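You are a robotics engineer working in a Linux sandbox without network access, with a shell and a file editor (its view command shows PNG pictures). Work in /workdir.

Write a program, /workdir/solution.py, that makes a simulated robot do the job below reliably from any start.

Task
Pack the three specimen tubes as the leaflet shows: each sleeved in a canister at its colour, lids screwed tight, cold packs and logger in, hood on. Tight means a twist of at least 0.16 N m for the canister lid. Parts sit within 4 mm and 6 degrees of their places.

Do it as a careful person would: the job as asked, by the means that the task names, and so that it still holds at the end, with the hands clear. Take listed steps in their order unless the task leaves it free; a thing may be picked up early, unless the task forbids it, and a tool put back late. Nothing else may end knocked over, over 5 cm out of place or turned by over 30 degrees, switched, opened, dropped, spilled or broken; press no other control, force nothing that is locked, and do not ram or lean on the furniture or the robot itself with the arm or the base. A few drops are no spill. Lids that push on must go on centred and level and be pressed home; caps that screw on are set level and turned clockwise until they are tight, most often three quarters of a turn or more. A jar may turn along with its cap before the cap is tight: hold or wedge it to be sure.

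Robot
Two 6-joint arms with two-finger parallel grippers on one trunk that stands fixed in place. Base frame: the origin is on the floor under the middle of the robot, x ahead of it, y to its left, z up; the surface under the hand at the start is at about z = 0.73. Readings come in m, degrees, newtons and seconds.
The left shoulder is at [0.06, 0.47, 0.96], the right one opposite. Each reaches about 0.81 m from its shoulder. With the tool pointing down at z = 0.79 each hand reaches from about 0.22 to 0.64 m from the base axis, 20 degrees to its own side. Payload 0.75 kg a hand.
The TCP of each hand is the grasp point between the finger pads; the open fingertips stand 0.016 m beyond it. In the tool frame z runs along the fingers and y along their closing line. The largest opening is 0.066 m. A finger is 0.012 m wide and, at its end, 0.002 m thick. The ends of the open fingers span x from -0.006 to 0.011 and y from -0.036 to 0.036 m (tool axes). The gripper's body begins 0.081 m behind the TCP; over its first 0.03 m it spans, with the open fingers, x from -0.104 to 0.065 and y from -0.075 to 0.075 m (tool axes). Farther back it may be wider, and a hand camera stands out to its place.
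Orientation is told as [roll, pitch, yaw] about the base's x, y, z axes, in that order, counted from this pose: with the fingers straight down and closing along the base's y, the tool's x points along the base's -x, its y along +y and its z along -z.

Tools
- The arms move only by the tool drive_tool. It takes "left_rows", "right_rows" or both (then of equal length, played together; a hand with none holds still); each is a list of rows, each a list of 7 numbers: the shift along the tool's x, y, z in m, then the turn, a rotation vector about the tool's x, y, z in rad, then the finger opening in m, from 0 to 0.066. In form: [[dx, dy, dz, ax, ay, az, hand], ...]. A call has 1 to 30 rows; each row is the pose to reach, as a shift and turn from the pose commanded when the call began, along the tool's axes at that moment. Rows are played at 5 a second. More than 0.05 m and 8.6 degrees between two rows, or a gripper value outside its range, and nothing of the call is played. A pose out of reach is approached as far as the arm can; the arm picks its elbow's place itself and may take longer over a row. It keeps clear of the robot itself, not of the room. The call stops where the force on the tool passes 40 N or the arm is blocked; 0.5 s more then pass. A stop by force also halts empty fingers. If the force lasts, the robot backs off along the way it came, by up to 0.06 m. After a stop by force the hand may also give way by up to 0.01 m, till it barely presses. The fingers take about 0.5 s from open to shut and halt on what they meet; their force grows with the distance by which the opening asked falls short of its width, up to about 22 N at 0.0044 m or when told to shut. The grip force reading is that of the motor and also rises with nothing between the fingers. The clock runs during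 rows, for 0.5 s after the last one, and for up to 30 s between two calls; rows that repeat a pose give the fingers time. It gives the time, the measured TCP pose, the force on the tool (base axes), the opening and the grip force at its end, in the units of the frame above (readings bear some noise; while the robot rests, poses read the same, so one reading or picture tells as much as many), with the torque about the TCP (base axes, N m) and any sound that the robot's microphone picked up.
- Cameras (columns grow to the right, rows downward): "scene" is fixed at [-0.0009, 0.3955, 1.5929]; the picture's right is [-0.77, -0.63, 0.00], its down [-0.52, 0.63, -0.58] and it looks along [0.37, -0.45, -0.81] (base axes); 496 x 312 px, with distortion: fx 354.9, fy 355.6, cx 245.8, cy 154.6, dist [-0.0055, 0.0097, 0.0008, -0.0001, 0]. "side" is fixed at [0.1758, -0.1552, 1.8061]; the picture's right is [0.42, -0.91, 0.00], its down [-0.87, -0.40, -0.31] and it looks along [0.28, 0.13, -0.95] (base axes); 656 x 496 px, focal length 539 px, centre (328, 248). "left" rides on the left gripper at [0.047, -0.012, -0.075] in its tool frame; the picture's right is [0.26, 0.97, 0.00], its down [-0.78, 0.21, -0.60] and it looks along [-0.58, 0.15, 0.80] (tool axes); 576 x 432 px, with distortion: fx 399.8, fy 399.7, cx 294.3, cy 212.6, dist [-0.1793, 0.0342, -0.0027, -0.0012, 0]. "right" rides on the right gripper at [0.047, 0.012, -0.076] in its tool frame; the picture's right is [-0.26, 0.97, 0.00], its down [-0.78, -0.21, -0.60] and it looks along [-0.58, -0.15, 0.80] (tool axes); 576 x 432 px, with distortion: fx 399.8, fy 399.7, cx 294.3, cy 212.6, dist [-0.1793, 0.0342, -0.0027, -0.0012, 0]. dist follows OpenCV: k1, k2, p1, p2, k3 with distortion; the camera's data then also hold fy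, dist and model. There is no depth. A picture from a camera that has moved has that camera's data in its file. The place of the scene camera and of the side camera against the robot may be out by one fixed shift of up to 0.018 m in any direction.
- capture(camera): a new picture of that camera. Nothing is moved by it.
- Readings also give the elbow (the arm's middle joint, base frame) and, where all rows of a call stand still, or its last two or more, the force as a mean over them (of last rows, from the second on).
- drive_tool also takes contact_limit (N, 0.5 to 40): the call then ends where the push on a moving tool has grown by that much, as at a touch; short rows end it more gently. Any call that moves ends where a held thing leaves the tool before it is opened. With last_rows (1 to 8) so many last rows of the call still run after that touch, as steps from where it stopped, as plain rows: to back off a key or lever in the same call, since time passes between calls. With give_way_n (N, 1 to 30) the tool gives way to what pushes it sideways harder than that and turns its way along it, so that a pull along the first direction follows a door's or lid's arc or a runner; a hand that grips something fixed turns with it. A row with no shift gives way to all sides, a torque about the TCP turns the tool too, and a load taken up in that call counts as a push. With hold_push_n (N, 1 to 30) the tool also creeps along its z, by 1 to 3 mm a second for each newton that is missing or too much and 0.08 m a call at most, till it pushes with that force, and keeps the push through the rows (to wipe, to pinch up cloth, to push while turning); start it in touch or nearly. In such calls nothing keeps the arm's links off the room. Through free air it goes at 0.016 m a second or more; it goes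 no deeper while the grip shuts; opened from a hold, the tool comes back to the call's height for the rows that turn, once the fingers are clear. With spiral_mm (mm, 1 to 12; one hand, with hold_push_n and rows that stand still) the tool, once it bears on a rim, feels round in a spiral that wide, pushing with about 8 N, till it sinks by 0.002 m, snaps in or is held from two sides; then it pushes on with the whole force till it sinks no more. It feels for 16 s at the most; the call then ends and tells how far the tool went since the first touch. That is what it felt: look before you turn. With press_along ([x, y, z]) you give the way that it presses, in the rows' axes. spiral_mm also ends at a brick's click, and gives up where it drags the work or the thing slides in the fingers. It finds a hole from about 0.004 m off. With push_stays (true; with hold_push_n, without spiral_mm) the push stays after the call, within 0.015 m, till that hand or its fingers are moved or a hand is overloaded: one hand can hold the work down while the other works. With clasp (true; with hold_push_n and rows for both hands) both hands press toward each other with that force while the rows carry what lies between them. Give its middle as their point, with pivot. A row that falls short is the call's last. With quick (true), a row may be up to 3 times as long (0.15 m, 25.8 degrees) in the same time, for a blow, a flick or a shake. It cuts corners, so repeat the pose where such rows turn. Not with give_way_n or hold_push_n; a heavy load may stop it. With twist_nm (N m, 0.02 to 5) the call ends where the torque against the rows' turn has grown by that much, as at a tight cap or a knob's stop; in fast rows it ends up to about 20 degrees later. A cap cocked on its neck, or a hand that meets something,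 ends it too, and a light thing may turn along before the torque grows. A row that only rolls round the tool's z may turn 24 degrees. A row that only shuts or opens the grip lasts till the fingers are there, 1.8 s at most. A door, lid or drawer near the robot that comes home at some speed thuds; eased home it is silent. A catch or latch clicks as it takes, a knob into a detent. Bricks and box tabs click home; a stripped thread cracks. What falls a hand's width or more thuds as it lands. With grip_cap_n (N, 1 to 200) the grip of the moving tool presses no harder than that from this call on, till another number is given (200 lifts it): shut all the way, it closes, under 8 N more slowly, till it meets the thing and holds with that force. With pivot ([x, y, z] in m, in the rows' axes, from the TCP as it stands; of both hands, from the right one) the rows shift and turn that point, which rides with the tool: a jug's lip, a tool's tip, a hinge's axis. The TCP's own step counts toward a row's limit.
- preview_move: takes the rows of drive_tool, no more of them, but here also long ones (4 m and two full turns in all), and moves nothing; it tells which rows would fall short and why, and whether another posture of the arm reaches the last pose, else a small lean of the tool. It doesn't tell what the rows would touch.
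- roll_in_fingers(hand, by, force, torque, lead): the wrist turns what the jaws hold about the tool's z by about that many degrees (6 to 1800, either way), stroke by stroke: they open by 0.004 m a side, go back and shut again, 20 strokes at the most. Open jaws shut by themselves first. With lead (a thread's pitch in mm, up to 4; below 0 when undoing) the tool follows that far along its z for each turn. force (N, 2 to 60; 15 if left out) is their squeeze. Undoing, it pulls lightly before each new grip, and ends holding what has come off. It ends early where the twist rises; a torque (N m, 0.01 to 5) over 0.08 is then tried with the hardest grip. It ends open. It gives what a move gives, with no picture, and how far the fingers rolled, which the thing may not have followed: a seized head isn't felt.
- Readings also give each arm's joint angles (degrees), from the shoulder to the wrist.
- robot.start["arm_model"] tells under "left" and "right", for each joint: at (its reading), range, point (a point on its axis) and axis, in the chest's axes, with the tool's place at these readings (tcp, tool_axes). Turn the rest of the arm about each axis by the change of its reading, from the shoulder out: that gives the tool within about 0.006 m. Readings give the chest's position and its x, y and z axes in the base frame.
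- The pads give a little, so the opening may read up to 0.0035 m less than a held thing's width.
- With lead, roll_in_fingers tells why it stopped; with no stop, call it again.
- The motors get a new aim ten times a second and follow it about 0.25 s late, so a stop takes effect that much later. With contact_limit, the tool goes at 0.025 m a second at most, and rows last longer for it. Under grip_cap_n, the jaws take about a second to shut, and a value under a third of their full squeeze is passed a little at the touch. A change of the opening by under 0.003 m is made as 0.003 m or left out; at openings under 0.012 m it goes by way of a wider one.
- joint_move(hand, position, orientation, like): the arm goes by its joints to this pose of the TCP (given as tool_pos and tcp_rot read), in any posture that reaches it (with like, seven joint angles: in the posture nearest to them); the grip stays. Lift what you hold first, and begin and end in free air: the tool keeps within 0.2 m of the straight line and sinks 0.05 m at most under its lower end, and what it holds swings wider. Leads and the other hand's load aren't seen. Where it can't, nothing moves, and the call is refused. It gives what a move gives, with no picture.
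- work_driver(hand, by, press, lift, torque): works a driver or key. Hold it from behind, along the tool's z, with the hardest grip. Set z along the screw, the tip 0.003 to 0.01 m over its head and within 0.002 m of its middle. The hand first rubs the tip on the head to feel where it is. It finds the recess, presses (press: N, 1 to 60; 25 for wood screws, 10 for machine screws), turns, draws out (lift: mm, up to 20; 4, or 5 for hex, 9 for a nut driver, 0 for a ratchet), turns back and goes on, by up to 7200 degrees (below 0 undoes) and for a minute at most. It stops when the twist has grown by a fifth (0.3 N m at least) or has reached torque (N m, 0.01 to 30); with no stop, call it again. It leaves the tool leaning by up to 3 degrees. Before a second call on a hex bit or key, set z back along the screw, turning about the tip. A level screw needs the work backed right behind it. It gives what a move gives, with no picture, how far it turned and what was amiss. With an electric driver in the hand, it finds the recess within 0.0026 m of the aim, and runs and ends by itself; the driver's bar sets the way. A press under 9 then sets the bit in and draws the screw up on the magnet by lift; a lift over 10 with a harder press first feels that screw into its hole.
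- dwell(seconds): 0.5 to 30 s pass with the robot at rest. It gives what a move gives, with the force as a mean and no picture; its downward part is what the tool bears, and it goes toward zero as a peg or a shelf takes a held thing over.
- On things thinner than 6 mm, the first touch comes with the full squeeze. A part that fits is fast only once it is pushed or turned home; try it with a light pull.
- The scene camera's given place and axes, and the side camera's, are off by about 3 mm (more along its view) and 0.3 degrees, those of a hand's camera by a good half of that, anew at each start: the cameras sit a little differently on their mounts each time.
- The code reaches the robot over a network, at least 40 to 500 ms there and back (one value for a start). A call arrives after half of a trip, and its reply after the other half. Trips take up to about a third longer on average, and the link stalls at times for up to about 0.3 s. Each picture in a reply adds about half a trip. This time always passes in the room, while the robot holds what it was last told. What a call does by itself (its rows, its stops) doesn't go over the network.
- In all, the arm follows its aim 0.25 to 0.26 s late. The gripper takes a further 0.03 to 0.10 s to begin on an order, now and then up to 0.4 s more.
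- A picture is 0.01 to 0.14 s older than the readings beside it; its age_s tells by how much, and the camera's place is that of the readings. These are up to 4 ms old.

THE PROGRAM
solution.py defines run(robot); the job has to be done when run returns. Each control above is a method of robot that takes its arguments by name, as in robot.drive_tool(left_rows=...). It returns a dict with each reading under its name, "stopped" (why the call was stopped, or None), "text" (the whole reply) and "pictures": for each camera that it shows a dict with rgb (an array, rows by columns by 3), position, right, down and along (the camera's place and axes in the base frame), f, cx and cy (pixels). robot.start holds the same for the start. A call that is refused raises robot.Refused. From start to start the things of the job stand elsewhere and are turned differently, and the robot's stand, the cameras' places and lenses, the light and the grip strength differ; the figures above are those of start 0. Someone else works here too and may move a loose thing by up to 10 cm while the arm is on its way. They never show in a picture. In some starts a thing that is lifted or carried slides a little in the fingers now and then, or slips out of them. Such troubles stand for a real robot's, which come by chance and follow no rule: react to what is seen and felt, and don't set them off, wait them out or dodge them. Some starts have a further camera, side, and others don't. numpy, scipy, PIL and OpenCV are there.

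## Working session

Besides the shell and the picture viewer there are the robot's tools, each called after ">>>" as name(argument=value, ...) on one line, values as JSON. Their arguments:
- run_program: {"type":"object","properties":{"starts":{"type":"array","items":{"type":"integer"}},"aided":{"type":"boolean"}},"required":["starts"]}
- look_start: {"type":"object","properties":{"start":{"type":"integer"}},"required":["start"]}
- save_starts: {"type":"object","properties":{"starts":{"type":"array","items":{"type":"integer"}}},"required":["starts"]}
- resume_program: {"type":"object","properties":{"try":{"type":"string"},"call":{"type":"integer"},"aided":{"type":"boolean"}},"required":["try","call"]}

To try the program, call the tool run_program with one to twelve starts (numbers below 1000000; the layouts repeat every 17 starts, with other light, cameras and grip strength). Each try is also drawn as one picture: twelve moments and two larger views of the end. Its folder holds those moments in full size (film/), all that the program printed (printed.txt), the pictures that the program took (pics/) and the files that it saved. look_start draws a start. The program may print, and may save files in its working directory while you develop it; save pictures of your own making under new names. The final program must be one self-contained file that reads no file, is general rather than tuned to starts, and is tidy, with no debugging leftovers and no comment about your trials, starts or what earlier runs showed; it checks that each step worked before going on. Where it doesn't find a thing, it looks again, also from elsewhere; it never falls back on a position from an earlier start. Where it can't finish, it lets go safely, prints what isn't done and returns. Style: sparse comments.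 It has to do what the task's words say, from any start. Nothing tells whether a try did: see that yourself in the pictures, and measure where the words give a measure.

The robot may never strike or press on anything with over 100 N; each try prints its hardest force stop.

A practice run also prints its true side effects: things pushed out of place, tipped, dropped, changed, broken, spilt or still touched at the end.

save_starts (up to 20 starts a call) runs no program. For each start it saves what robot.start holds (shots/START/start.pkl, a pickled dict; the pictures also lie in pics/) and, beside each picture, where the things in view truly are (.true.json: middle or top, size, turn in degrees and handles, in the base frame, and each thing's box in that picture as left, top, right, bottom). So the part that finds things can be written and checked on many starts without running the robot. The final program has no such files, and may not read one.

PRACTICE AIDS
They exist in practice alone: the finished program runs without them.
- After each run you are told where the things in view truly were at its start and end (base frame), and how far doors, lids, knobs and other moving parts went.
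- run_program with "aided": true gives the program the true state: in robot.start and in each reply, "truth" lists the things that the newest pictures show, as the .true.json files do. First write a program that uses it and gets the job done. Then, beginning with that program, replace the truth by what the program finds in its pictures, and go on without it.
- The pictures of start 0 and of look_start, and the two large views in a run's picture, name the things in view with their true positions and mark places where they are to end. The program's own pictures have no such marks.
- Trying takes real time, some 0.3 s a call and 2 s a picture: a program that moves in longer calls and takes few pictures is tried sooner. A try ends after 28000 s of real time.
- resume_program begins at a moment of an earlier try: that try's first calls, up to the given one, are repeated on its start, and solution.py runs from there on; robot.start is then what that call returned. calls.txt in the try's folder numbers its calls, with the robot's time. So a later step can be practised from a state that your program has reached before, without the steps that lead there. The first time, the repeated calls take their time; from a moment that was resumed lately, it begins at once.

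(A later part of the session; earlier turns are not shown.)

```bash
cd /workdir; cat src/g_job.py | head -520
```

```text
# ---------------------------------------------------------------- looking about and moving

SIDES = (np.array([[-0.22, 0.15], [0.12, 0.49]]), np.array([[-0.25, -0.53], [0.08, -0.05]]))
NEEDED = {LID: 3, CANISTER: 3, SLEEVE: 3, **{kind: 1 for kind in TUBES.values()}, HOOD: 1, PACK: 4, LOGGER: 1}


def from_direction(direction, distance):
    """A taste for views along a direction and from a distance."""
    return lambda views, far, q: 6 * between(views, unit(direction)) ** 2 + ((far - distance) / 0.1) ** 2


def check(stopped):
    if stopped:
        raise Setback(stopped)


class Scout:
    """Moves the arms through free air and finds the parts."""

    def __init__(self, robot):
        world, score = find_bench(Picture(robot.start['pictures']['scene']))
        note('bench', show(world), round(score, 2))  #dev
        self.arms = self.left, self.right = [Arm(robot, name, world) for name in ('left', 'right')]
        self.left.other, self.right.other = self.right, self.left
        self.sight = Sight()
        self.planner = Planner(self.sight, self.arms)
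        self.missing, self.misgrips, self.jams = [], 0, 0

    def move(self, arm, goal, margin=0.02):
        """Goes to joint angles through free air; the other arm makes way, or leaves a margin free round the goal."""
        if np.isnan(goal).any():
            raise Setback(f'out of the {arm.name} arm\'s reach')
        for to_park in (arm.other, arm, arm.other, None):
            if self.travel(arm, goal, margin):
                return
            if to_park and self.travel(to_park, to_park.home) and to_park is not arm:
                margin = min(margin, 0.02)
        raise Setback(f'no free way for the {arm.name} arm')

    def travel(self, arm, goal, margin=0.02):
        """Goes to joint angles if the way is free."""
        if norm(goal - arm.q) > (0.03 if goal is arm.home else 0):
            arm.regain_track()
            rows = self.planner.route(arm, goal, margin)
            if rows is None:
                return False
            note('move', arm.name, len(rows), goal / DEG)  #dev
            check(arm.play(rows, free=True))
        return True

    def park(self, arm):
        self.move(arm, arm.home)

    def view(self, arm, target, taste):
        q = next(self.planner.vantages(arm, target, taste), None)
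        if q is None:
            raise Setback(f'no view for the {arm.name} hand')
        if not arm.part:
            arm.opening = FULL_OPEN
        self.move(arm, q)
        return self.sight.look(arm)

    def calibrate(self, arm):
        """Looks at the tray with the wrist in several postures."""
        pics = []
        for q4, q5, q6 in ((0, 80, 50), (35, 70, 10), (-25, 60, 100), (0, 100, -10), (20, 90, 80), (-30, 80, 30)):
            wrist = vec(q4 * -arm.side, q5, q6 * -arm.side) * DEG

            def taste(views, far, q):
                return (2 * between(views, -EZ) ** 2 + ((far - 0.28) / 0.1) ** 2
                        + 2 * norm((q[..., 3:] - wrist) * (1, 1.5, 0.8)) ** 2)

            pics.append(self.view(arm, vec(-0.02, 0.03 * arm.side, 0.05), taste))
            note('calibrate', arm.name, pics[-1].sure, round(pics[-1].support, 2), arm.q / DEG)  #dev
            if sum(pic.sure for pic in pics) == 4:
                return [pic for pic in pics if pic.sure]
        raise Setback(f'the {arm.name} camera does not find the tray')

    def scan(self, box, slant=vec(0, 0, 0), arm=None):
        """Pictures from above that between them show all of an area."""
        cells = grid(*(np.linspace(a, b, int((b - a) / 0.03) + 2) for a, b in box.T), [0.04])
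        around = cells[:, None] + grid((-0.025, 0.025), (-0.025, 0.025), [0])
        near = norm(cells[:, None] - cells) < 0.1
        need, pics = np.ones(len(cells)), []
        while len(pics) < 7 and (near @ need).max() > (2.5 if pics else 0):
            k = (near @ need * need).argmax()
            target = np.average(cells, 0, near[k] * need)
            hand = arm or (self.left if target[1] > 0 else self.right)
            pic = self.view(hand, target, from_direction(slant - EZ, 0.35))
            eye = pic.T[:3, 3]
            hidden = trace(pic.screens, eye, unit(around.reshape(-1, 3) - eye))[2].reshape(-1, 4) >= 0
            need[(pic.within(pic.project(around)) & ~hidden).all(1)] = 0
            need[near[k]] *= 0.7
            pics.append(pic)
        return pics

    def lack(self, kind):
        return NEEDED[kind] - sum(part.kind is kind for part in self.sight.parts)

    def hunt(self, kinds, pics, box=ZONE, tumbled=True):
        """Adds and returns lacking parts: first those in their racks, then standing, lying and tumbled ones."""
        sight, found = self.sight, []
        stages = [lambda kind: sight.hunt_at_home(kind, self.lack(kind), pics),
                  lambda kind: sight.hunt(kind, self.lack(kind), pics, kind.ups[:1], box),
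                  lambda kind: sight.hunt(kind, self.lack(kind), pics, kind.ups[1:], box),
                  lambda kind: sight.hunt_tumbled(kind, pics, box) if tumbled and kind is not HOOD else []]
        for stage, kind in itertools.product(stages, kinds):
            for part in stage(kind) if self.lack(kind) else ():
                note('found', kind.name, show(part.T), round(part.merit, 2))  #dev
                sight.turn_about(part, pics)
                found.append(part)
        return found

    def survey(self):
        """Calibrates both arms and finds what there is; returns the colours of the pockets."""
        self.park(self.left)
        of_tray, pics = [], []
        for arm, side in ((self.right, SIDES[1]), (self.left, SIDES[0])):
            of_tray += self.calibrate(arm)
            pics += self.scan(side, arm=arm)
            self.park(arm)
        labels = self.sight.read_labels(of_tray)
        self.hunt(NEEDED, pics, tumbled=False)
        self.search()
        self.planner.unseen = []
        return labels

    def search(self):
        """Looks for lacking parts all over the bench, from several directions."""
        halves = np.clip(ZONE, (-1, -0.02), (1, 1)), np.clip(ZONE, (-1, -1), (1, 0.02))
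        for slant, half in itertools.product((vec(0, 0, 0), vec(0.3, 0, 0), vec(-0.1, 0.3, 0)), halves):
            lacking = [kind for kind in NEEDED if self.lack(kind)]
            if lacking:
                note('search', [kind.name for kind in lacking], half.ravel())  #dev
                self.hunt(lacking, self.scan(half, slant), half + [[-0.03], [0.03]], tumbled=slant.any())

    def lose(self, part):
        note('lose', part.kind.name, show(part.T))  #dev
        self.sight.parts.remove(part)
        self.missing.append(part)

    def lose_near(self, arm):
        """Has the loose parts that an arm may have pushed looked for again."""
        spheres = arm.spheres(arm.q, arm.width)
        for part in [p for p in self.sight.parts if not p.placed and not p.holder]:
            if clearance(*spheres, [part]) < 0.03:
                self.lose(part)

    def views_of(self, target, slant=vec(0, 0.35, 0), distance=0.25):
        """Close pictures of a place from two directions."""
        arm = self.left if target[1] > 0 else self.right
        return [self.view(arm, target, from_direction(vec(0.15, 0, -1) + way, distance)) for way in (-slant, slant)]

    def inspect(self, part):
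        """Makes sure of how a part lies from close by; one on its side is seen from its ends or from its sides."""
        kind, pics = part.kind, []
        for _ in range(2):
            axis = part.T[:3, 2]
            slant = axis * (1, 1, 0) if kind.round else 0.7 * np.cross(axis, EZ)
            pics += self.views_of(part.at, slant) if abs(axis[2]) < 0.7 else self.views_of(part.at)
            self.sight.parts.remove(part)
            part = self.sight.reconsider(part, pics)
            note('inspect', kind.name, part and (show(part.T), round(part.merit, 2)))  #dev
            if not part:
                return
            self.sight.turn_about(part, pics)
            if np.all(part.odds[1:] < -0.5) and abs(axis @ part.T[:3, 2]) > 0.8:
                break
        part.vague = False

    def find_again(self):
        """Looks for the lost parts: below where they were last, round about, and then everywhere."""
        while self.missing:
            lost = max(self.missing, key=lambda part: part.kind is HOOD)
            box = np.clip(lost.at[:2] + [[-0.12], [0.12]], *ZONE)
            extra = 0.12 if lost.kind is HOOD else 0.0
            self.planner.unseen = [Body(slab(*(box.T + (-extra, extra)) / MM, 0, 135 if extra else 100, SLATE))]
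            try:
                if self.lack(lost.kind):
                    below = np.r_[lost.at[:2], min(lost.at[2], ground(lost.at) + 0.03)]
                    pics = self.views_of(below, distance=0.25 + extra)
                    found = self.sight.hunt_below(lost, pics)
                    if self.lack(lost.kind) >= sum(part.kind is lost.kind for part in self.missing):
                        found += self.hunt([lost.kind], pics + self.scan(box), box + [[-0.03], [0.03]])
                    if not found and len(self.missing) == 1:
                        self.search()
            finally:
                self.planner.unseen = []
            self.missing.remove(lost)


# ---------------------------------------------------------------- handling the parts

SQUEEZE = {SLEEVE: 10}
ELBOW_ROOM = 0.09
SLIPS = ((0, 7), (10, 0), (-10, 0), (0, 14), (20, 4), (-20, 4), (0, 21), (33, 4), (-33, 4))
SEATED = covariance((1, 1, 3), 1.5)
NUDGED = covariance((0.8, 0.8, 0.2), (0.15, 0.15, 0.4))
SLEEVE_SEAT, TUBE_SEAT, LID_SET, LID_TIGHT = 28, 34, 81.8, 76.5
THREAD_TURN, TWIST, LID_OPENING = 720 * DEG, 0.25, 0.062


def held_doubt(tool, part):
    """How a part may sit in the fingers: it slides along the pads and pivots between them."""
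    R = tool[:3, :3]
    J = np.hstack([np.vstack([R, 0 * R]), twists(R.T, tool[:3, 3], part.at)])
    return J @ covariance((2.5, 1.2, 2.5), (1.2, 4, 1.5)) @ J.T


def held_fit(sight, part, pics, tool, beliefs, wide):
    """Fits a held part from where it is believed to be, and from where it may have slid, swung or been wedged to."""
    starts = beliefs + [shifted(turned(beliefs[-1], tool[:3, 3], rot(tool[:3, 1] * pivot * DEG)), -slide * MM * EZ)
                        for pivot, slide in SLIPS]
    starts += [nudged(beliefs[0], np.r_[-0.006 * tool[:3, 2], tool[:3, 0] * roll * DEG]) for roll in (12, -12) if wide]
    return sight.best_fit(part, pics, starts, held_doubt(tool, part), 0.04 if len(pics) > 1 else 0.15)


def seat(place, kind, floor, R=EYE):
    return pose(vec(*place, floor) * MM + kind.half * EZ, R)


class Handler(Scout):
    """Picks parts up, passes them on and puts them in."""

    def grasp(self, arm, part, way):
        """Shuts the fingers and checks that the part is between them."""
        arm.set_fingers(0, SQUEEZE.get(part.kind, 200))
        note('grasp', part.kind.name, round(arm.width / MM, 1))  #dev
        if not -0.005 < arm.width - way.width < 0.003:
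            arm.set_fingers(way.opening)
            return False
        tool = arm.tool()
        part.T = shifted(part.T, tool[:3, 1] * (tool[:3, 1] @ (tool[:3, 3] - part.at)))
        arm.take(part)
        return True

    def measure(self, arm, pics):
        """Finds from pictures how the part sits in the hand; returns how far its foot was from where it was thought."""
        part, tool = arm.part, arm.tool()
        before = part.T
        beliefs = [before] if arm.hold is arm.first_hold else [before, tool @ arm.first_hold]
        merit = held_fit(self.sight, part, pics, tool, beliefs, arm.width > WIDE)
        note('measure', part.kind.name, len(pics), round(merit, 2), part.seen, mmdeg(gap(part.T, before)), show(part.T))  #dev
        if merit < (0.2 if len(pics) > 1 else 0.45):
            part.T = before
        flipped = merit > 0.35 and self.sight.turn_about(part, pics)
        arm.take(part)
        if flipped:
            arm.first_hold = arm.hold
            raise Setback(f'the {part.kind.name} is the other way round')
        if merit < (0.28 if len(pics) > 1 else 0.19) and part.seen > 60 and part.kind is not HOOD and self.misgrips < 2:
            self.misgrips += 1
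            self.set_down(arm)
            raise Setback(f'the {part.kind.name} did not sit in the fingers as it should')
        return norm(apply(part.T - before, -part.kind.half * EZ))

    def straddle(self, arm, part, T):
        """Comes down round a part as wide as the fingers open: one goes first and pushes it clear of the other.

        The one that is nearer to the table's edge leads if it can.
        """
        found = []
        for outward in (T[:3, 1], -T[:3, 1]):
            tip = apply(T, FINGERTIP) + FULL_OPEN / 2 * outward
            rolled = shifted(turned(T, tip, rot(unit(np.cross(EZ, outward)) * 8.5 * DEG)), 0.001 * EZ)
            poses = [shifted(rolled, d) for d in (0.004 * outward + 0.016 * EZ, 0.004 * outward, -0.0015 * outward)]
            poses += [shifted(T, d) for d in (-0.004 * outward, -0.004 * (outward + EZ))]
            path = arm.trail(poses, 0.005)
            if arm.reaches(path):
                room = clearance(*arm.spheres(arm.solve(np.array(poses[:3])), FULL_OPEN),
                                 [p for p in self.sight.parts if p is not part] + RACKS, 0.006).min()
                found.append((over((0.006 - room) / 0.002) + np.clip(tip[0] / MM - TABLE_FRONT, 0, 100) / 20, path))
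        note('straddle', [round(float(f[0]), 1) for f in found])  #dev
        if not found:
            raise Setback(f'no room for the {arm.name} hand at the {part.kind.name}')
        check(arm.play(min(found, key=lambda f: f[0])[1]))
        return arm.miss(T, FINGERTIP)[2] > -0.002

    def pick(self, part, way):
        arm, planned = way.arm, part.T
        arm.opening = way.opening
        back = self.planner.way_back(arm, way.T @ way.grip, way.opening, part)
        self.move(arm, arm.solve(back), ELBOW_ROOM)
        pic = self.sight.look(arm)
        merit = self.sight.merit(part, [pic], SHIFTED)
        note('pick', part.kind.name, arm.name, round(merit, 2), part.seen, mmdeg(gap(part.T, planned)), show(part.T), 'tilt', round(between((way.T @ way.grip)[:3, 2], -EZ) / DEG))  #dev
        if merit < 0.25:
            part.T = planned
        if part.seen > 20 and (merit < 0.25 or self.sight.has_slid(part, pic)):
            self.lose(part)
            raise Setback(f'the {part.kind.name} is no longer where it was')
        for other in self.sight.gone(pic):
            self.lose(other)
        if self.missing:
            raise Setback('something has been moved')
        T = part.T @ inv(planned) @ way.T @ way.grip
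        if way.width < WIDE:
            check(arm.glide(T, 0.01, free=True))
            around = True
        else:
            around = self.straddle(arm, part, T)
        note('at grip', mmdeg(gap(arm.tool(), T)), arm.force)  #dev
        if not (around and self.grasp(arm, part, way)):
            self.lose(part)
            self.lose_near(arm)
            arm.glide(back)
            raise Setback(f'missed the {part.kind.name}')
        check(arm.glide(shifted(arm.tool(), (way.goal.depth + HOVER) * EZ), 0.01))
        self.measure(arm, [self.sight.look(arm)])

    def hand_over(self, part, way):
        giver, taker = way.arm.other, way.arm
        self.move(giver, giver.solve(way.T @ inv(giver.hold)), 0.04)
        taker.opening = way.opening
        self.move(taker, taker.solve(backed(part.T @ way.grip, 0.06)), 0.004)
        self.measure(giver, [self.sight.look(taker), self.sight.look(giver)])
        back = taker.tool()
        check(taker.glide(part.T @ way.grip, 0.008, free=True))
        if not self.grasp(taker, part, way):
            taker.glide(back)
            raise Setback(f'missed the {part.kind.name} in the other hand')
        hold = giver.hold
        stopped = self.leave_to_other(giver)
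        if stopped and not self.still_holds(taker):
            taker.give_up()
            taker.set_fingers(way.opening)
            part.T = giver.tool() @ hold
            giver.take(part)
        check(stopped)
        self.measure(taker, [self.sight.look(taker), self.sight.look(giver)])

    def leave_to_other(self, giver):
        """Opens and backs off a part that the other hand holds; a wedged one is freed on that hand's side first."""
        part, wide = giver.part, giver.width > WIDE
        giver.give_up()
        giver.set_fingers(giver.width + 0.014)
        start, stopped = giver.tool(), None
        if wide and abs(start[:3, 2] @ part.T[:3, 2]) > 0.1:
            near = start[:3, 1] * np.sign(start[:3, 1] @ (giver.other.tool()[:3, 3] - part.at))
            start = turned(start, part.at - FULL_OPEN / 2 * near, rot(np.cross(start[:3, 2], near) * 14 * DEG))
            stopped = giver.glide(start, 0.005)
            note('  unwedge', giver.force, giver.other.force, giver.other.width, stopped)  #dev
        for length in (0.06, 0.075, 0.09):
            stopped = stopped or giver.glide(backed(start, length))
            room = clearance(apply(giver.tool(), finger_points(giver.width)), 0.0, [part])
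            note('  gave', round(room / MM), giver.force)  #dev
            if room > 0.006:
                break
        return stopped

    def still_holds(self, arm):
        arm.set_fingers(0, SQUEEZE.get(arm.part.kind, 200))
        return arm.width > 0.008

    def post_watcher(self, arm, target, postures):
        """Brings the other hand's camera to where it sees target from the side; False if it can't get there."""
        closing = unit(arm.tool()[:3, 1] * (1, 1, 0))
        watcher, distance = arm.other, 0.14 + 1.3 * arm.part.shape.radius

        def taste(views, far, q):
            across = 1 - (unit(views * (1, 1, 0)) @ closing) ** 2
            return 8 * (between(views, -EZ) - 55 * DEG) ** 2 + 1.2 * across + ((far - distance) / 0.1) ** 2

        watcher.opening = FULL_OPEN
        bodies = [body for q in postures for body in arm.bodies(q)]
        return any(self.travel(watcher, q) for q in self.planner.vantages(watcher, target, taste, bodies))

    def put(self, part, way):
        """Lowers the part into its place under the eyes of both hands, and lets go."""
        arm, goal, kind = way.arm, way.goal, part.kind

        def tool_at(height, aside=0):
            """The tool's pose with the part so high above its seat."""
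            shift = (height - way.rise) * goal.way_out(way.T) + goal.drift(kind) + aside
            return shifted(way.T, shift) @ inv(arm.hold)

        def sinks(height, aside=0):
            stopped = arm.glide(tool_at(height, aside), 0.005)
            short = arm.miss(tool_at(height, aside), apply(arm.hold, -kind.half * EZ))
            note('  down to', round(height / MM), 'miss', short / MM, arm.force, stopped)  #dev
            if stopped and 'left the tool' in stopped:
                raise Setback(stopped)
            return not stopped and short[2] > -0.006

        def enters(aside):
            check(arm.settle(tool_at(goal.snug + 0.006, aside), apply(arm.hold, -kind.half * EZ)))
            return sinks(max(way.rise, goal.snug - 0.013), aside)

        hover, watched = goal.depth + HOVER, False
        if goal.inside:
            self.move(arm, arm.solve(tool_at(hover)), 0.03)
            postures = [arm.q, arm.solve(tool_at(way.rise)), arm.solve(backed(tool_at(way.rise), 0.04))]
            watched = self.post_watcher(arm, goal.mouth(kind) + 0.015 * EZ, postures)
        if not watched:
            self.move(arm, arm.solve(tool_at(hover)), ELBOW_ROOM)
        eyes = [arm, arm.other] if watched else [arm]
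        note('put', kind.name, arm.name, len(eyes), show(way.T), 'rise', round(way.rise / MM), 'tilt', round(between(tool_at(0)[:3, 2], -EZ) / DEG))  #dev
        for attempt in range(3):
            for _ in range(3):
                pics = [self.sight.look(eye) for eye in eyes]
                if goal.inside in self.sight.parts:
                    self.sight.follow(goal.inside, pics, NUDGED)
                    note('  inside', show(goal.inside.T))  #dev
                if self.measure(arm, pics) < 0.003:
                    break
                check(arm.glide(tool_at(hover), free=True))
            around = 0.0018 * rz((np.arange(4) * 90 + 45 * attempt) * DEG)[:, :, 0]
            if any(enters(aside) for aside in [0, *around[:4 * attempt]]):
                if way.rise >= goal.snug - 0.013 or sinks(way.rise):
                    break
            check(arm.glide(tool_at(hover)))
            arm.regain_track()
        else:
            self.jams += 1
            if self.jams % 2 == 0 and (kind.stands or kind is HOOD):
                self.set_down(arm)
            raise Setback(f'the {kind.name} does not go in')
        part.goal = goal
        self.let_go(arm, way.opening)
        self.locate(part, [self.sight.look(eye) for eye in eyes], way.rise)

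    def let_go(self, arm, opening):
        part = arm.part
        arm.set_fingers(opening)
        arm.give_up()
        check(arm.glide(self.planner.way_back(arm, arm.tool(), opening, part, shy=True)))

    def locate(self, part, pics, highest):
        """Finds a part that was left at its goal, or up to some height above it."""
        left, seated = part.T, part.goal.seated(part)
        starts = [shifted(seated, height * EZ) for height in np.arange(0, highest + 0.012, 0.007)] + [left]
        merit = self.sight.best_fit(part, pics, starts, SEATED)
        note('left', part.kind.name, round(merit, 2), part.seen, mmdeg(gap(part.T, seated)))  #dev
        if merit < 0.4 or not part.goal.holds(part):
            merit = self.sight.best_fit(part, pics + self.views_of(part.at), starts, SEATED)
            note('left again', part.kind.name, round(merit, 2), part.seen, mmdeg(gap(part.T, seated)))  #dev
        if merit < 0.27:
            part.T = left
            self.lose(part)
            raise Setback(f'the {part.kind.name} is not where it was left')

    def press(self, part):
        """Pushes a part that stands proud of its seat down with the shut fingertips."""
        top, travel = apply(part.T, part.kind.half * np.sign(part.T[2, 2]) * EZ), part.goal.offset(part)[1]
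        arm, arm.opening, (above, down) = self.planner.poke(part, [top + 0.03 * EZ, top - travel * EZ])
        self.move(arm, arm.solve(above), ELBOW_ROOM)
        arm.glide(shifted(down, -0.005 * EZ), 0.006)
        note('press', part.kind.name, round(travel / MM), arm.miss(down, FINGERTIP) / MM, arm.force)  #dev
        check(arm.glide(above))
        self.locate(part, self.views_of(part.at), travel)

    def shove(self, part, shift):
        """Slides a lying part with a fingertip."""
        way = unit(shift)
        face = part.at - np.abs(way @ part.T[:3, :3]) @ part.shape.hi * way + 0.002 * EZ
        face[2] = max(face[2], ground(face - 0.006 * way) + 0.005)
        points = [face - 0.022 * way + 0.03 * EZ, face - 0.022 * way, face + shift - 0.006 * way]
        arm, arm.opening, (above, start, _) = self.planner.poke(part, points, (0, 1, -1))
        fingers = apply(shifted(start, np.arange(30)[:, None] * MM * way), finger_points(arm.opening))
        end = shifted(start, shift + np.argmax(clearance(fingers, 0.0, [part]) < 0.5 * MM) * MM * way)
        note('shove', shift / MM, arm.name, arm.opening, show(start), mmdeg(gap(end, start)))  #dev
        self.move(arm, arm.solve(above), ELBOW_ROOM)
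        self.lose(part)
        off = shifted(end, -0.006 * way)
        check(arm.play(arm.trail([start, end, off, shifted(off, 0.035 * EZ)], 0.006)))

    def rake(self, part, way):
        """Sets the shut fingertips behind or on the far edge of a cold pack, and draws it along a way."""
        shares = way @ part.T[:3, :3]
        edge = apply(part.T, -np.sign(shares) * (np.abs(shares) > 0.25) * part.shape.hi)
        track = edge + vec(0.006, 0.05)[:, None] * way
        spans = (np.linspace(ends.min() - 0.008, ends.max() + 0.008, 20) for ends in track.T[:2])
        track[:, 2] = self.sight.relief(*spans, self.sight.parts).max() + 0.006
        top = np.r_[track[0, :2], apply(part.T, part.shape.corners)[:, 2].max() + 0.02]
        points = np.vstack([top, track])
        arm, arm.opening, (above, low, end) = self.planner.poke(part, points, touching=2)
        self.move(arm, arm.solve(above), ELBOW_ROOM)
        self.lose(part)
        check(arm.settle(above, FINGERTIP))
        for height in np.arange(above[2, 3] - low[2, 3] - 0.02, -0.0099, -0.01).clip(0):
            down = shifted(low, height * EZ)
            check(arm.glide(down, 0.005))
            note('rake down', show(down), arm.miss(down, FINGERTIP) / MM, arm.force)  #dev
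            if arm.miss(down, FINGERTIP)[2] < -0.006:
                break
        self.lose_near(arm)
        end = shifted(end, height * EZ)
        check(arm.glide(end, 0.005))
        note('raked', show(end), arm.miss(end, FINGERTIP) / MM, arm.force)  #dev
        off = shifted(end, -0.004 * way)
        check(arm.play(arm.trail([off, shifted(off, (above[2, 3] - off[2, 3]) * EZ)], 0.008)))

    def recover(self, bumped):
        """After a setback: notes what has left the fingers or may have been hit, and lifts the hands clear."""
        for arm in self.arms:
            part = arm.part
            if part and not self.still_holds(arm):
                arm.give_up()
                self.lose(part)
            elif arm.adrift and bumped and not part:
                self.lose_near(arm)
            if arm.adrift:
                T = self.planner.raised(arm, arm.q, 0.05)
                if T is not None:
                    arm.glide(T)

    def persist(self, action, *args, tries=8):
        """Repeats an action until it gives a result; gives up after so many setbacks."""
        for _ in range(4 * tries):
            try:
                self.find_again()
                result = action(*args)
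                if result:
                    return result
            except TROUBLES as setback:
                note('SETBACK', setback, '' if isinstance(setback, Setback) else 'CRASH ' + __import__('traceback').format_exc())  #dev
                tries -= 1
                self.recover(bumped=any(word in str(setback) for word in ('force', 'blocked', 'course')))
```

```bash
cd /workdir; sed -n 520,760p src/g_job.py; cat src/z_dev.py; cat snap.py; cat build.py
```

```text
                self.recover(bumped=any(word in str(setback) for word in ('force', 'blocked', 'course')))
                if not tries:
                    raise
        raise Setback('no progress')

    def bring(self, kind, goal, rank=lambda part: abs(part.at[1]), tries=12):
        """Takes a loose part of a kind to a goal, and returns it once it sits there."""
        barred, pressed, shoved, chosen = [], [], [], []

        def order(part):
            return not part.holder, norm((part.at - goal.T[:3, 3])[:2]) > 0.06, part not in chosen, rank(part)

        def advance():
            loose = sorted((p for p in self.sight.parts if p.kind is kind and not p.placed), key=order)
            if not loose:
                self.search()
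                raise Setback(f'no {kind.name} is to be seen')
            part = loose[0]
            if not part.holder:
                for vague in (p for p in loose if p.vague):
                    return self.inspect(vague)
                beside, above, _ = goal.offset(part)
                if goal.holds(part):
                    part.goal, part.placed = goal, True
                    return part
                if beside < 0.008 and 0 < above < goal.snug - 0.004 and not kind.stands and len(pressed) < 2:
                    part.goal = goal
                    pressed.append(part)
                    return self.press(part)
                shift = self.planner.slide_for(part)
                if shift is not None and len(shoved) <= len(barred) + 1:
                    shoved.append(part)
                    return self.shove(part, shift)
            for part in loose[:1] if part.holder else loose:
                plan = self.planner.plan(part, goal, barred)
                if plan.take:
                    chosen[:] = [part]
                    return self.carry_out(part, plan, barred)
            self.loosen(loose)
            raise Setback(f'no {kind.name} can be brought')

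        self.planner.slack, self.misgrips, self.jams = 0.0, 0, 0
        return self.persist(advance, tries=tries)

    def loosen(self, parts):
        """When no part can be brought: allows tighter grips, has the parts looked at anew, and then shifts one."""
        self.planner.slack += 0.0015
        level = round(self.planner.slack / 0.0015)
        part = parts[level % len(parts)]
        if level == 1:
            for each in parts:
                each.vague = not each.holder
        elif parts[0].holder:
            self.set_down(parts[0].holder)
        elif part.kind is PACK and part.T[2, 2] < -0.9:
            # Standing on its head, it is taken as if upright; its letters turn it about in the hand.
            part.T = part.T @ FLIPS[1]
        elif part.kind is PACK and abs(part.T[2, 1]) > 0.3:
            self.rake(part, self.planner.escape_for(part))

    def carry_out(self, part, plan, barred):
        """Does the next stage of a plan; a grip that fails is added to barred."""
        note('plan', part.kind.name, round(plan.cost, 1), 'held' * bool(part.holder), 'meet' if plan.meet else 'goal' if plan.leave.goal.inside else 'spot')  #dev
        try:
            if not part.holder:
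                self.pick(part, plan.take)
            elif plan.meet:
                self.hand_over(part, plan.meet)
            else:
                self.put(part, plan.leave)
        except Setback:
            barred.append(plan.take)
            raise

    def set_down(self, arm):
        """Lowers what a hand holds onto the freest place that it reaches, whichever way up it is, and lets go."""
        part = arm.part
        T = self.planner.lay_down(arm)
        self.move(arm, arm.solve(shifted(T, 0.03 * EZ)), ELBOW_ROOM)
        arm.glide(T, 0.006)
        self.let_go(arm, min(arm.width + 0.014, FULL_OPEN))
        self.lose(part)


# ---------------------------------------------------------------- the job

class Packer(Handler):
    """Does the steps of the leaflet."""

    def __init__(self, robot):
        super().__init__(robot)
        self.labels, self.canisters, self.sleeves = [], [], []

    def twist(self, arm, path, limit):
        """Plays a stroke in short calls; returns why it ended early, or None."""
        for rows in np.array_split(path, len(path) // 8 + 1):
            stopped = arm.play(rows, slight=0.5 * DEG, twist_nm=limit)
            if stopped or abs(arm.moment[2]) > limit + 0.1:
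                return stopped or 'the torque is high'
        return None

    def turn(self, lid, angle):
        """Turns a lid clockwise by an angle, or back if that is negative; returns the turn and if it met resistance."""
        arm, tools = self.planner.stroke(lid)
        tools = tools[:int(abs(angle) / STROKE_STEP) + 2][::1 if angle > 0 else -1]
        arm.opening = LID_OPENING
        self.park(arm.other)
        self.move(arm, arm.solve(shifted(tools[0], STROKE_LIFT * EZ)))
        planned = lid.at
        self.sight.follow(lid, [self.sight.look(arm)], SEATED)
        tools = shifted(tools, (lid.at - planned) * (1, 1, 0))
        forth, back = arm.solve(shifted(tools[1:], -0.004 * np.sign(angle) * EZ)), arm.solve(tools[-2::-1])
        if np.isnan(forth + back).any():
            raise Setback('the lid is out of reach')
        check(arm.settle(tools[0]))
        done, stopped = 0.0, None
        while not stopped and done < abs(angle):
            if done:
                check(arm.play(back))
            arm.set_fingers(0)
            start = arm.tool()
            gripped = abs(arm.width - 0.051) < 0.005
            stopped = self.twist(arm, forth, TWIST if angle > 0 else 2 * TWIST) if gripped else 'missed the lid'
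            done += max(abs(gap(arm.tool(), start)[5]), DEG)
            note('stroke', arm.name, 'tilt', round(between(start[:3, 2], -EZ) / DEG), round(done / DEG), round(arm.width / MM, 1), mmdeg(gap(arm.tool(), start))[:3], arm.moment, (stopped or '')[:60])  #dev
            arm.set_fingers(LID_OPENING)
        check(arm.glide(shifted(arm.tool(), STROKE_LIFT * EZ)))
        self.sight.best_fit(lid, [self.sight.look(arm)], [shifted(lid.T, -k * MM * EZ) for k in (0, 3, 6)], SEATED, 0)
        note('lid', show(lid.T))  #dev
        if stopped and 'torque' not in stopped:
            raise Setback(stopped)
        return done, bool(stopped)

    def close(self, canister):
        """Sets a lid on a canister and screws it down until it withstands the twist from a fresh grip."""
        goal = Goal(seat(canister.at[:2] / MM, LID, LID_SET), 0.042, 0.0, canister, snug=0.009)
        for _ in range(3):
            lid, total, firm = self.bring(LID, goal), 0.0, False
            while total < 1.6 * THREAD_TURN:
                angle = 30 * DEG if firm else max(THREAD_TURN - total, 0) + 90 * DEG
                done, firm = self.persist(self.turn, lid, angle, tries=3)
                total += done
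                if firm and done < 25 * DEG:
                    if total > 0.85 * THREAD_TURN or lid.at[2] - LID.half < (LID_TIGHT + 1.5) * MM:
                        return
                    break
            self.persist(self.turn, lid, -min(total, THREAD_TURN) - 60 * DEG, tries=3)
            lid.placed = False
            self.persist(self.take_off, lid)
        raise Setback('the lid does not screw down')

    def take_off(self, lid):
        plan = self.planner.plan(lid, lid.goal)
        if not plan.take:
            raise Setback('the lid cannot be taken off')
        self.pick(lid, plan.take)
        return True

    def find_parts(self):
        self.labels = self.persist(self.survey, tries=3)[::-1]

    def pack_canisters(self):
        for place in POCKETS[::-1]:
            goal = Goal(seat(place, CANISTER, TRAY_FLOOR), 0.035, 0.012, self.sight.tray)
            self.canisters.append(self.bring(CANISTER, goal))

    def pack_sleeves(self):
        for canister in self.canisters:
            goal = Goal(seat(canister.at[:2] / MM, SLEEVE, SLEEVE_SEAT), 0.063, 0.02, canister)
            self.sleeves.append(self.bring(SLEEVE, goal))

    def pack_tubes(self):
        for sleeve, colour in zip(self.sleeves, self.labels):
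            self.bring(TUBES[colour], Goal(seat(sleeve.at[:2] / MM, TUBES[colour], TUBE_SEAT), 0.07, 0.02, sleeve))

    def close_canisters(self):
        for canister in self.canisters:
            self.close(canister)

    def pack_cold_packs(self):
        for place in sorted(SLOTS, key=lambda p: (-p[1], -p[0])):
            goal = Goal(seat(place, PACK, TRAY_FLOOR, ACROSS), 0.035, 0.024, self.sight.tray, lean=True)
            self.bring(PACK, goal, lambda part: abs(part.T[2, 2]) > 0.5)

    def pack_logger(self):
        self.bring(LOGGER, Goal(seat(LOGGER_SLOT, LOGGER, TRAY_FLOOR, ACROSS), 0.035, 0.02, self.sight.tray))

    def put_hood_on(self):
        self.bring(HOOD, Goal(seat((0, 0), HOOD, LEDGE, ACROSS.T), 0.09, 0.0, self.sight.tray, snug=0.015))

    def withdraw(self, arm):
        if arm.part:
            self.set_down(arm)
        self.missing = []
        self.park(arm)
        return True


STEPS = {'finding the parts': Packer.find_parts,
         'canisters in the pockets': Packer.pack_canisters,
         'sleeves in the canisters': Packer.pack_sleeves,
         'tubes in the sleeves': Packer.pack_tubes,
         'lids screwed tight': Packer.close_canisters,
         'cold packs in': Packer.pack_cold_packs,
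         'logger in': Packer.pack_logger,
         'hood on': Packer.put_hood_on}


def run(robot):
    packer, to_do = Packer(robot), list(STEPS)
    try:
        while to_do:
            note('STEP', to_do[0])  #dev
            STEPS[to_do[0]](packer)
            to_do.pop(0)
        print('Packed: all steps are done.')
    except TROUBLES as setback:
        print(f'Stopped ({setback}). Not done: {", ".join(to_do)}.')
    packer.missing = []
    for arm in packer.arms:
        try:
            packer.persist(packer.withdraw, arm, tries=2)
        except TROUBLES as setback:
            print(f'The {arm.name} arm stays where it is: {setback}.')
# ---- dev only
import pickle, time, os, sys
np.set_printoptions(precision=2, suppress=True, linewidth=200)
NOTES = []
def note(*a):
    s = ' '.join(str(x) for x in a); NOTES.append(s)
    if os.environ.get('V'): print(s)
def show(T):
    e = Rotation.from_matrix(T[:3, :3])
    return '(%.1f %.1f %.1f | yaw %.1f tilt %.1f)' % (*(T[:3, 3] / MM), math.atan2(T[1, 0], T[0, 0]) / DEG, between(T[:3, 2], EZ) / DEG)
def mmdeg(d): return np.round(np.r_[d[:3] / MM, d[3:] / DEG], 1)
def overlay(sight, pic, chosen=None, s=1.5):
    im = cv2.resize(pic.rgb[..., ::-1].copy(), None, fx=s, fy=s, interpolation=cv2.INTER_CUBIC)
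    B = sight.bodies(pic, *(chosen or []))
    for ch, col in ((sight.fixtures, (255, 255, 0)), (chosen or sight.parts, (255, 0, 255))):
        if ch:
            for u in Outline(pic, B, ch, 4.0).uv: cv2.circle(im, tuple(np.round(((u + 0.5) * s - 0.5) * 8).astype(int).tolist()), 6, col, -1, cv2.LINE_AA, 3)
    return im
class Rec:
    def __init__(self, robot):
        self.r, self.start, self.Refused, self.log = robot, robot.start, robot.Refused, []
    def __getattr__(self, name):
        def f(**k):
            try: rep = getattr(self.r, name)(**k)
            except self.Refused as e:
                self.log.append((name, k, str(e))); note('REFUSED', name, e); raise
            c = dict(rep); c['pictures'] = {n: {a: b for a, b in p.items() if a != 'rgb'} for n, p in (rep.get('pictures') or {}).items()}
            self.log.append((name, k, c)); NOTES.append('#%d %s %s' % (len(self.log), name, k.get('camera') or rep.get('stopped') or ''))
            return rep
        return f
class Done(BaseException): pass
class Replay:
    class Refused(Exception): pass
    def __init__(self, folder):
        import glob
        self.start, self.log = pickle.load(open(folder + '/log.pkl', 'rb')); self.i = 0
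        files = sorted(glob.glob(folder + '/pics/*.png'), key=lambda f: int(f.split('/')[-1].split('_')[0]))
        files = [f for f in files if not f.split('/')[-1].startswith('000_')]
        self.files = dict(zip([i for i, l in enumerate(self.log) if l[0] == 'capture'], files)); self.stop = 1e9
    def reply(self, i):
        n, k, rep = self.log[i]
        if n == 'capture': rep['pictures'][k['camera']]['rgb'] = cv2.imread(self.files[i])[..., ::-1]
        return rep
    def __getattr__(self, name):
        def f(**k):
            if self.i >= min(len(self.log), self.stop): raise Done('end')
            n, k0, rep = self.log[self.i]
            if n != name or set(k) != set(k0): raise Done('diverged at %d: %s %s vs %s %s' % (self.i + 1, name, list(k), n, list(k0)))
            self.i += 1
            if isinstance(rep, str): raise self.Refused(rep)
            return self.reply(self.i - 1)
        return f
def recorded(main):
    def run(robot):
        import traceback
        r = Rec(robot); t = time.process_time()
        try: main(r)
        except Exception as e: print('CRASH', repr(e)[:100]); NOTES.append(traceback.format_exc())
        finally:
            pickle.dump((dict(robot.start), r.log), open('log.pkl', 'wb')); open('notes.txt', 'w').write('\n'.join(NOTES) + '\n')
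            print('cpu %.0f' % (time.process_time() - t), 'setbacks', sum('SETBACK' in n for n in NOTES))
    return run
if 'run' in globals(): run_final = run; run = recorded(run)
# snap.py folder N...: replay a run with its own program and save the packer's state after calls N
import sys,types,pickle,numpy as np
folder=sys.argv[1]; want=set(map(int,sys.argv[2:])); M=types.ModuleType('M'); sys.modules['M']=M; exec(open(folder+'/solution.py').read(),M.__dict__)
r=M.Replay(folder); r.stop=max(want); P=[]; old=M.Packer.__init__
def init(self,robot): P.append(self); old(self,robot)
M.Packer.__init__=init
def state(p):
    arms=[{k:getattr(a,k) for k in 'opening hold first_hold command adrift sag friction read_mount given_base base bias mount doubt views'.split()} for a in p.arms]
    parts=[(q.kind.name,q.T,q.placed,q.holder and q.holder.name,q.odds,q.vague,q in p.missing) for q in p.sight.parts+p.missing]
    return dict(arms=arms,parts=parts,labels=p.labels)
class Snap(M.Rec):
    def __getattr__(self,name):
        f=M.Rec.__getattr__(self,name)
        def g(**k):
            if r.i in want: pickle.dump(state(P[0]),open('%s/snap%d.pkl'%(folder,r.i),'wb')); print('saved',r.i,flush=True)
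            return f(**k)
        return g
try: M.run_final(Snap(r))
except BaseException as e: print('ended',repr(e))
import glob,sys,re
def source(dev=True,extra=None):
    s=''.join(open(f).read() for f in sorted(glob.glob('/workdir/src/[a-y]_*.py')))
    if dev: s+='\n\n'+open('/workdir/src/z_dev.py').read()+('\n'+open(extra).read() if extra else '')
    else: s=''.join(l for l in s.splitlines(True) if not l.rstrip().endswith('#dev'))
    return s
if __name__=='__main__':
    a=sys.argv[1:]; s=source(a[:1]!=['final'],a[0] if a and a[0]!='final' else None); compile(s,'solution.py','exec'); open('/workdir/solution.py','w').write(s); print(len(s.splitlines()),'lines')
```

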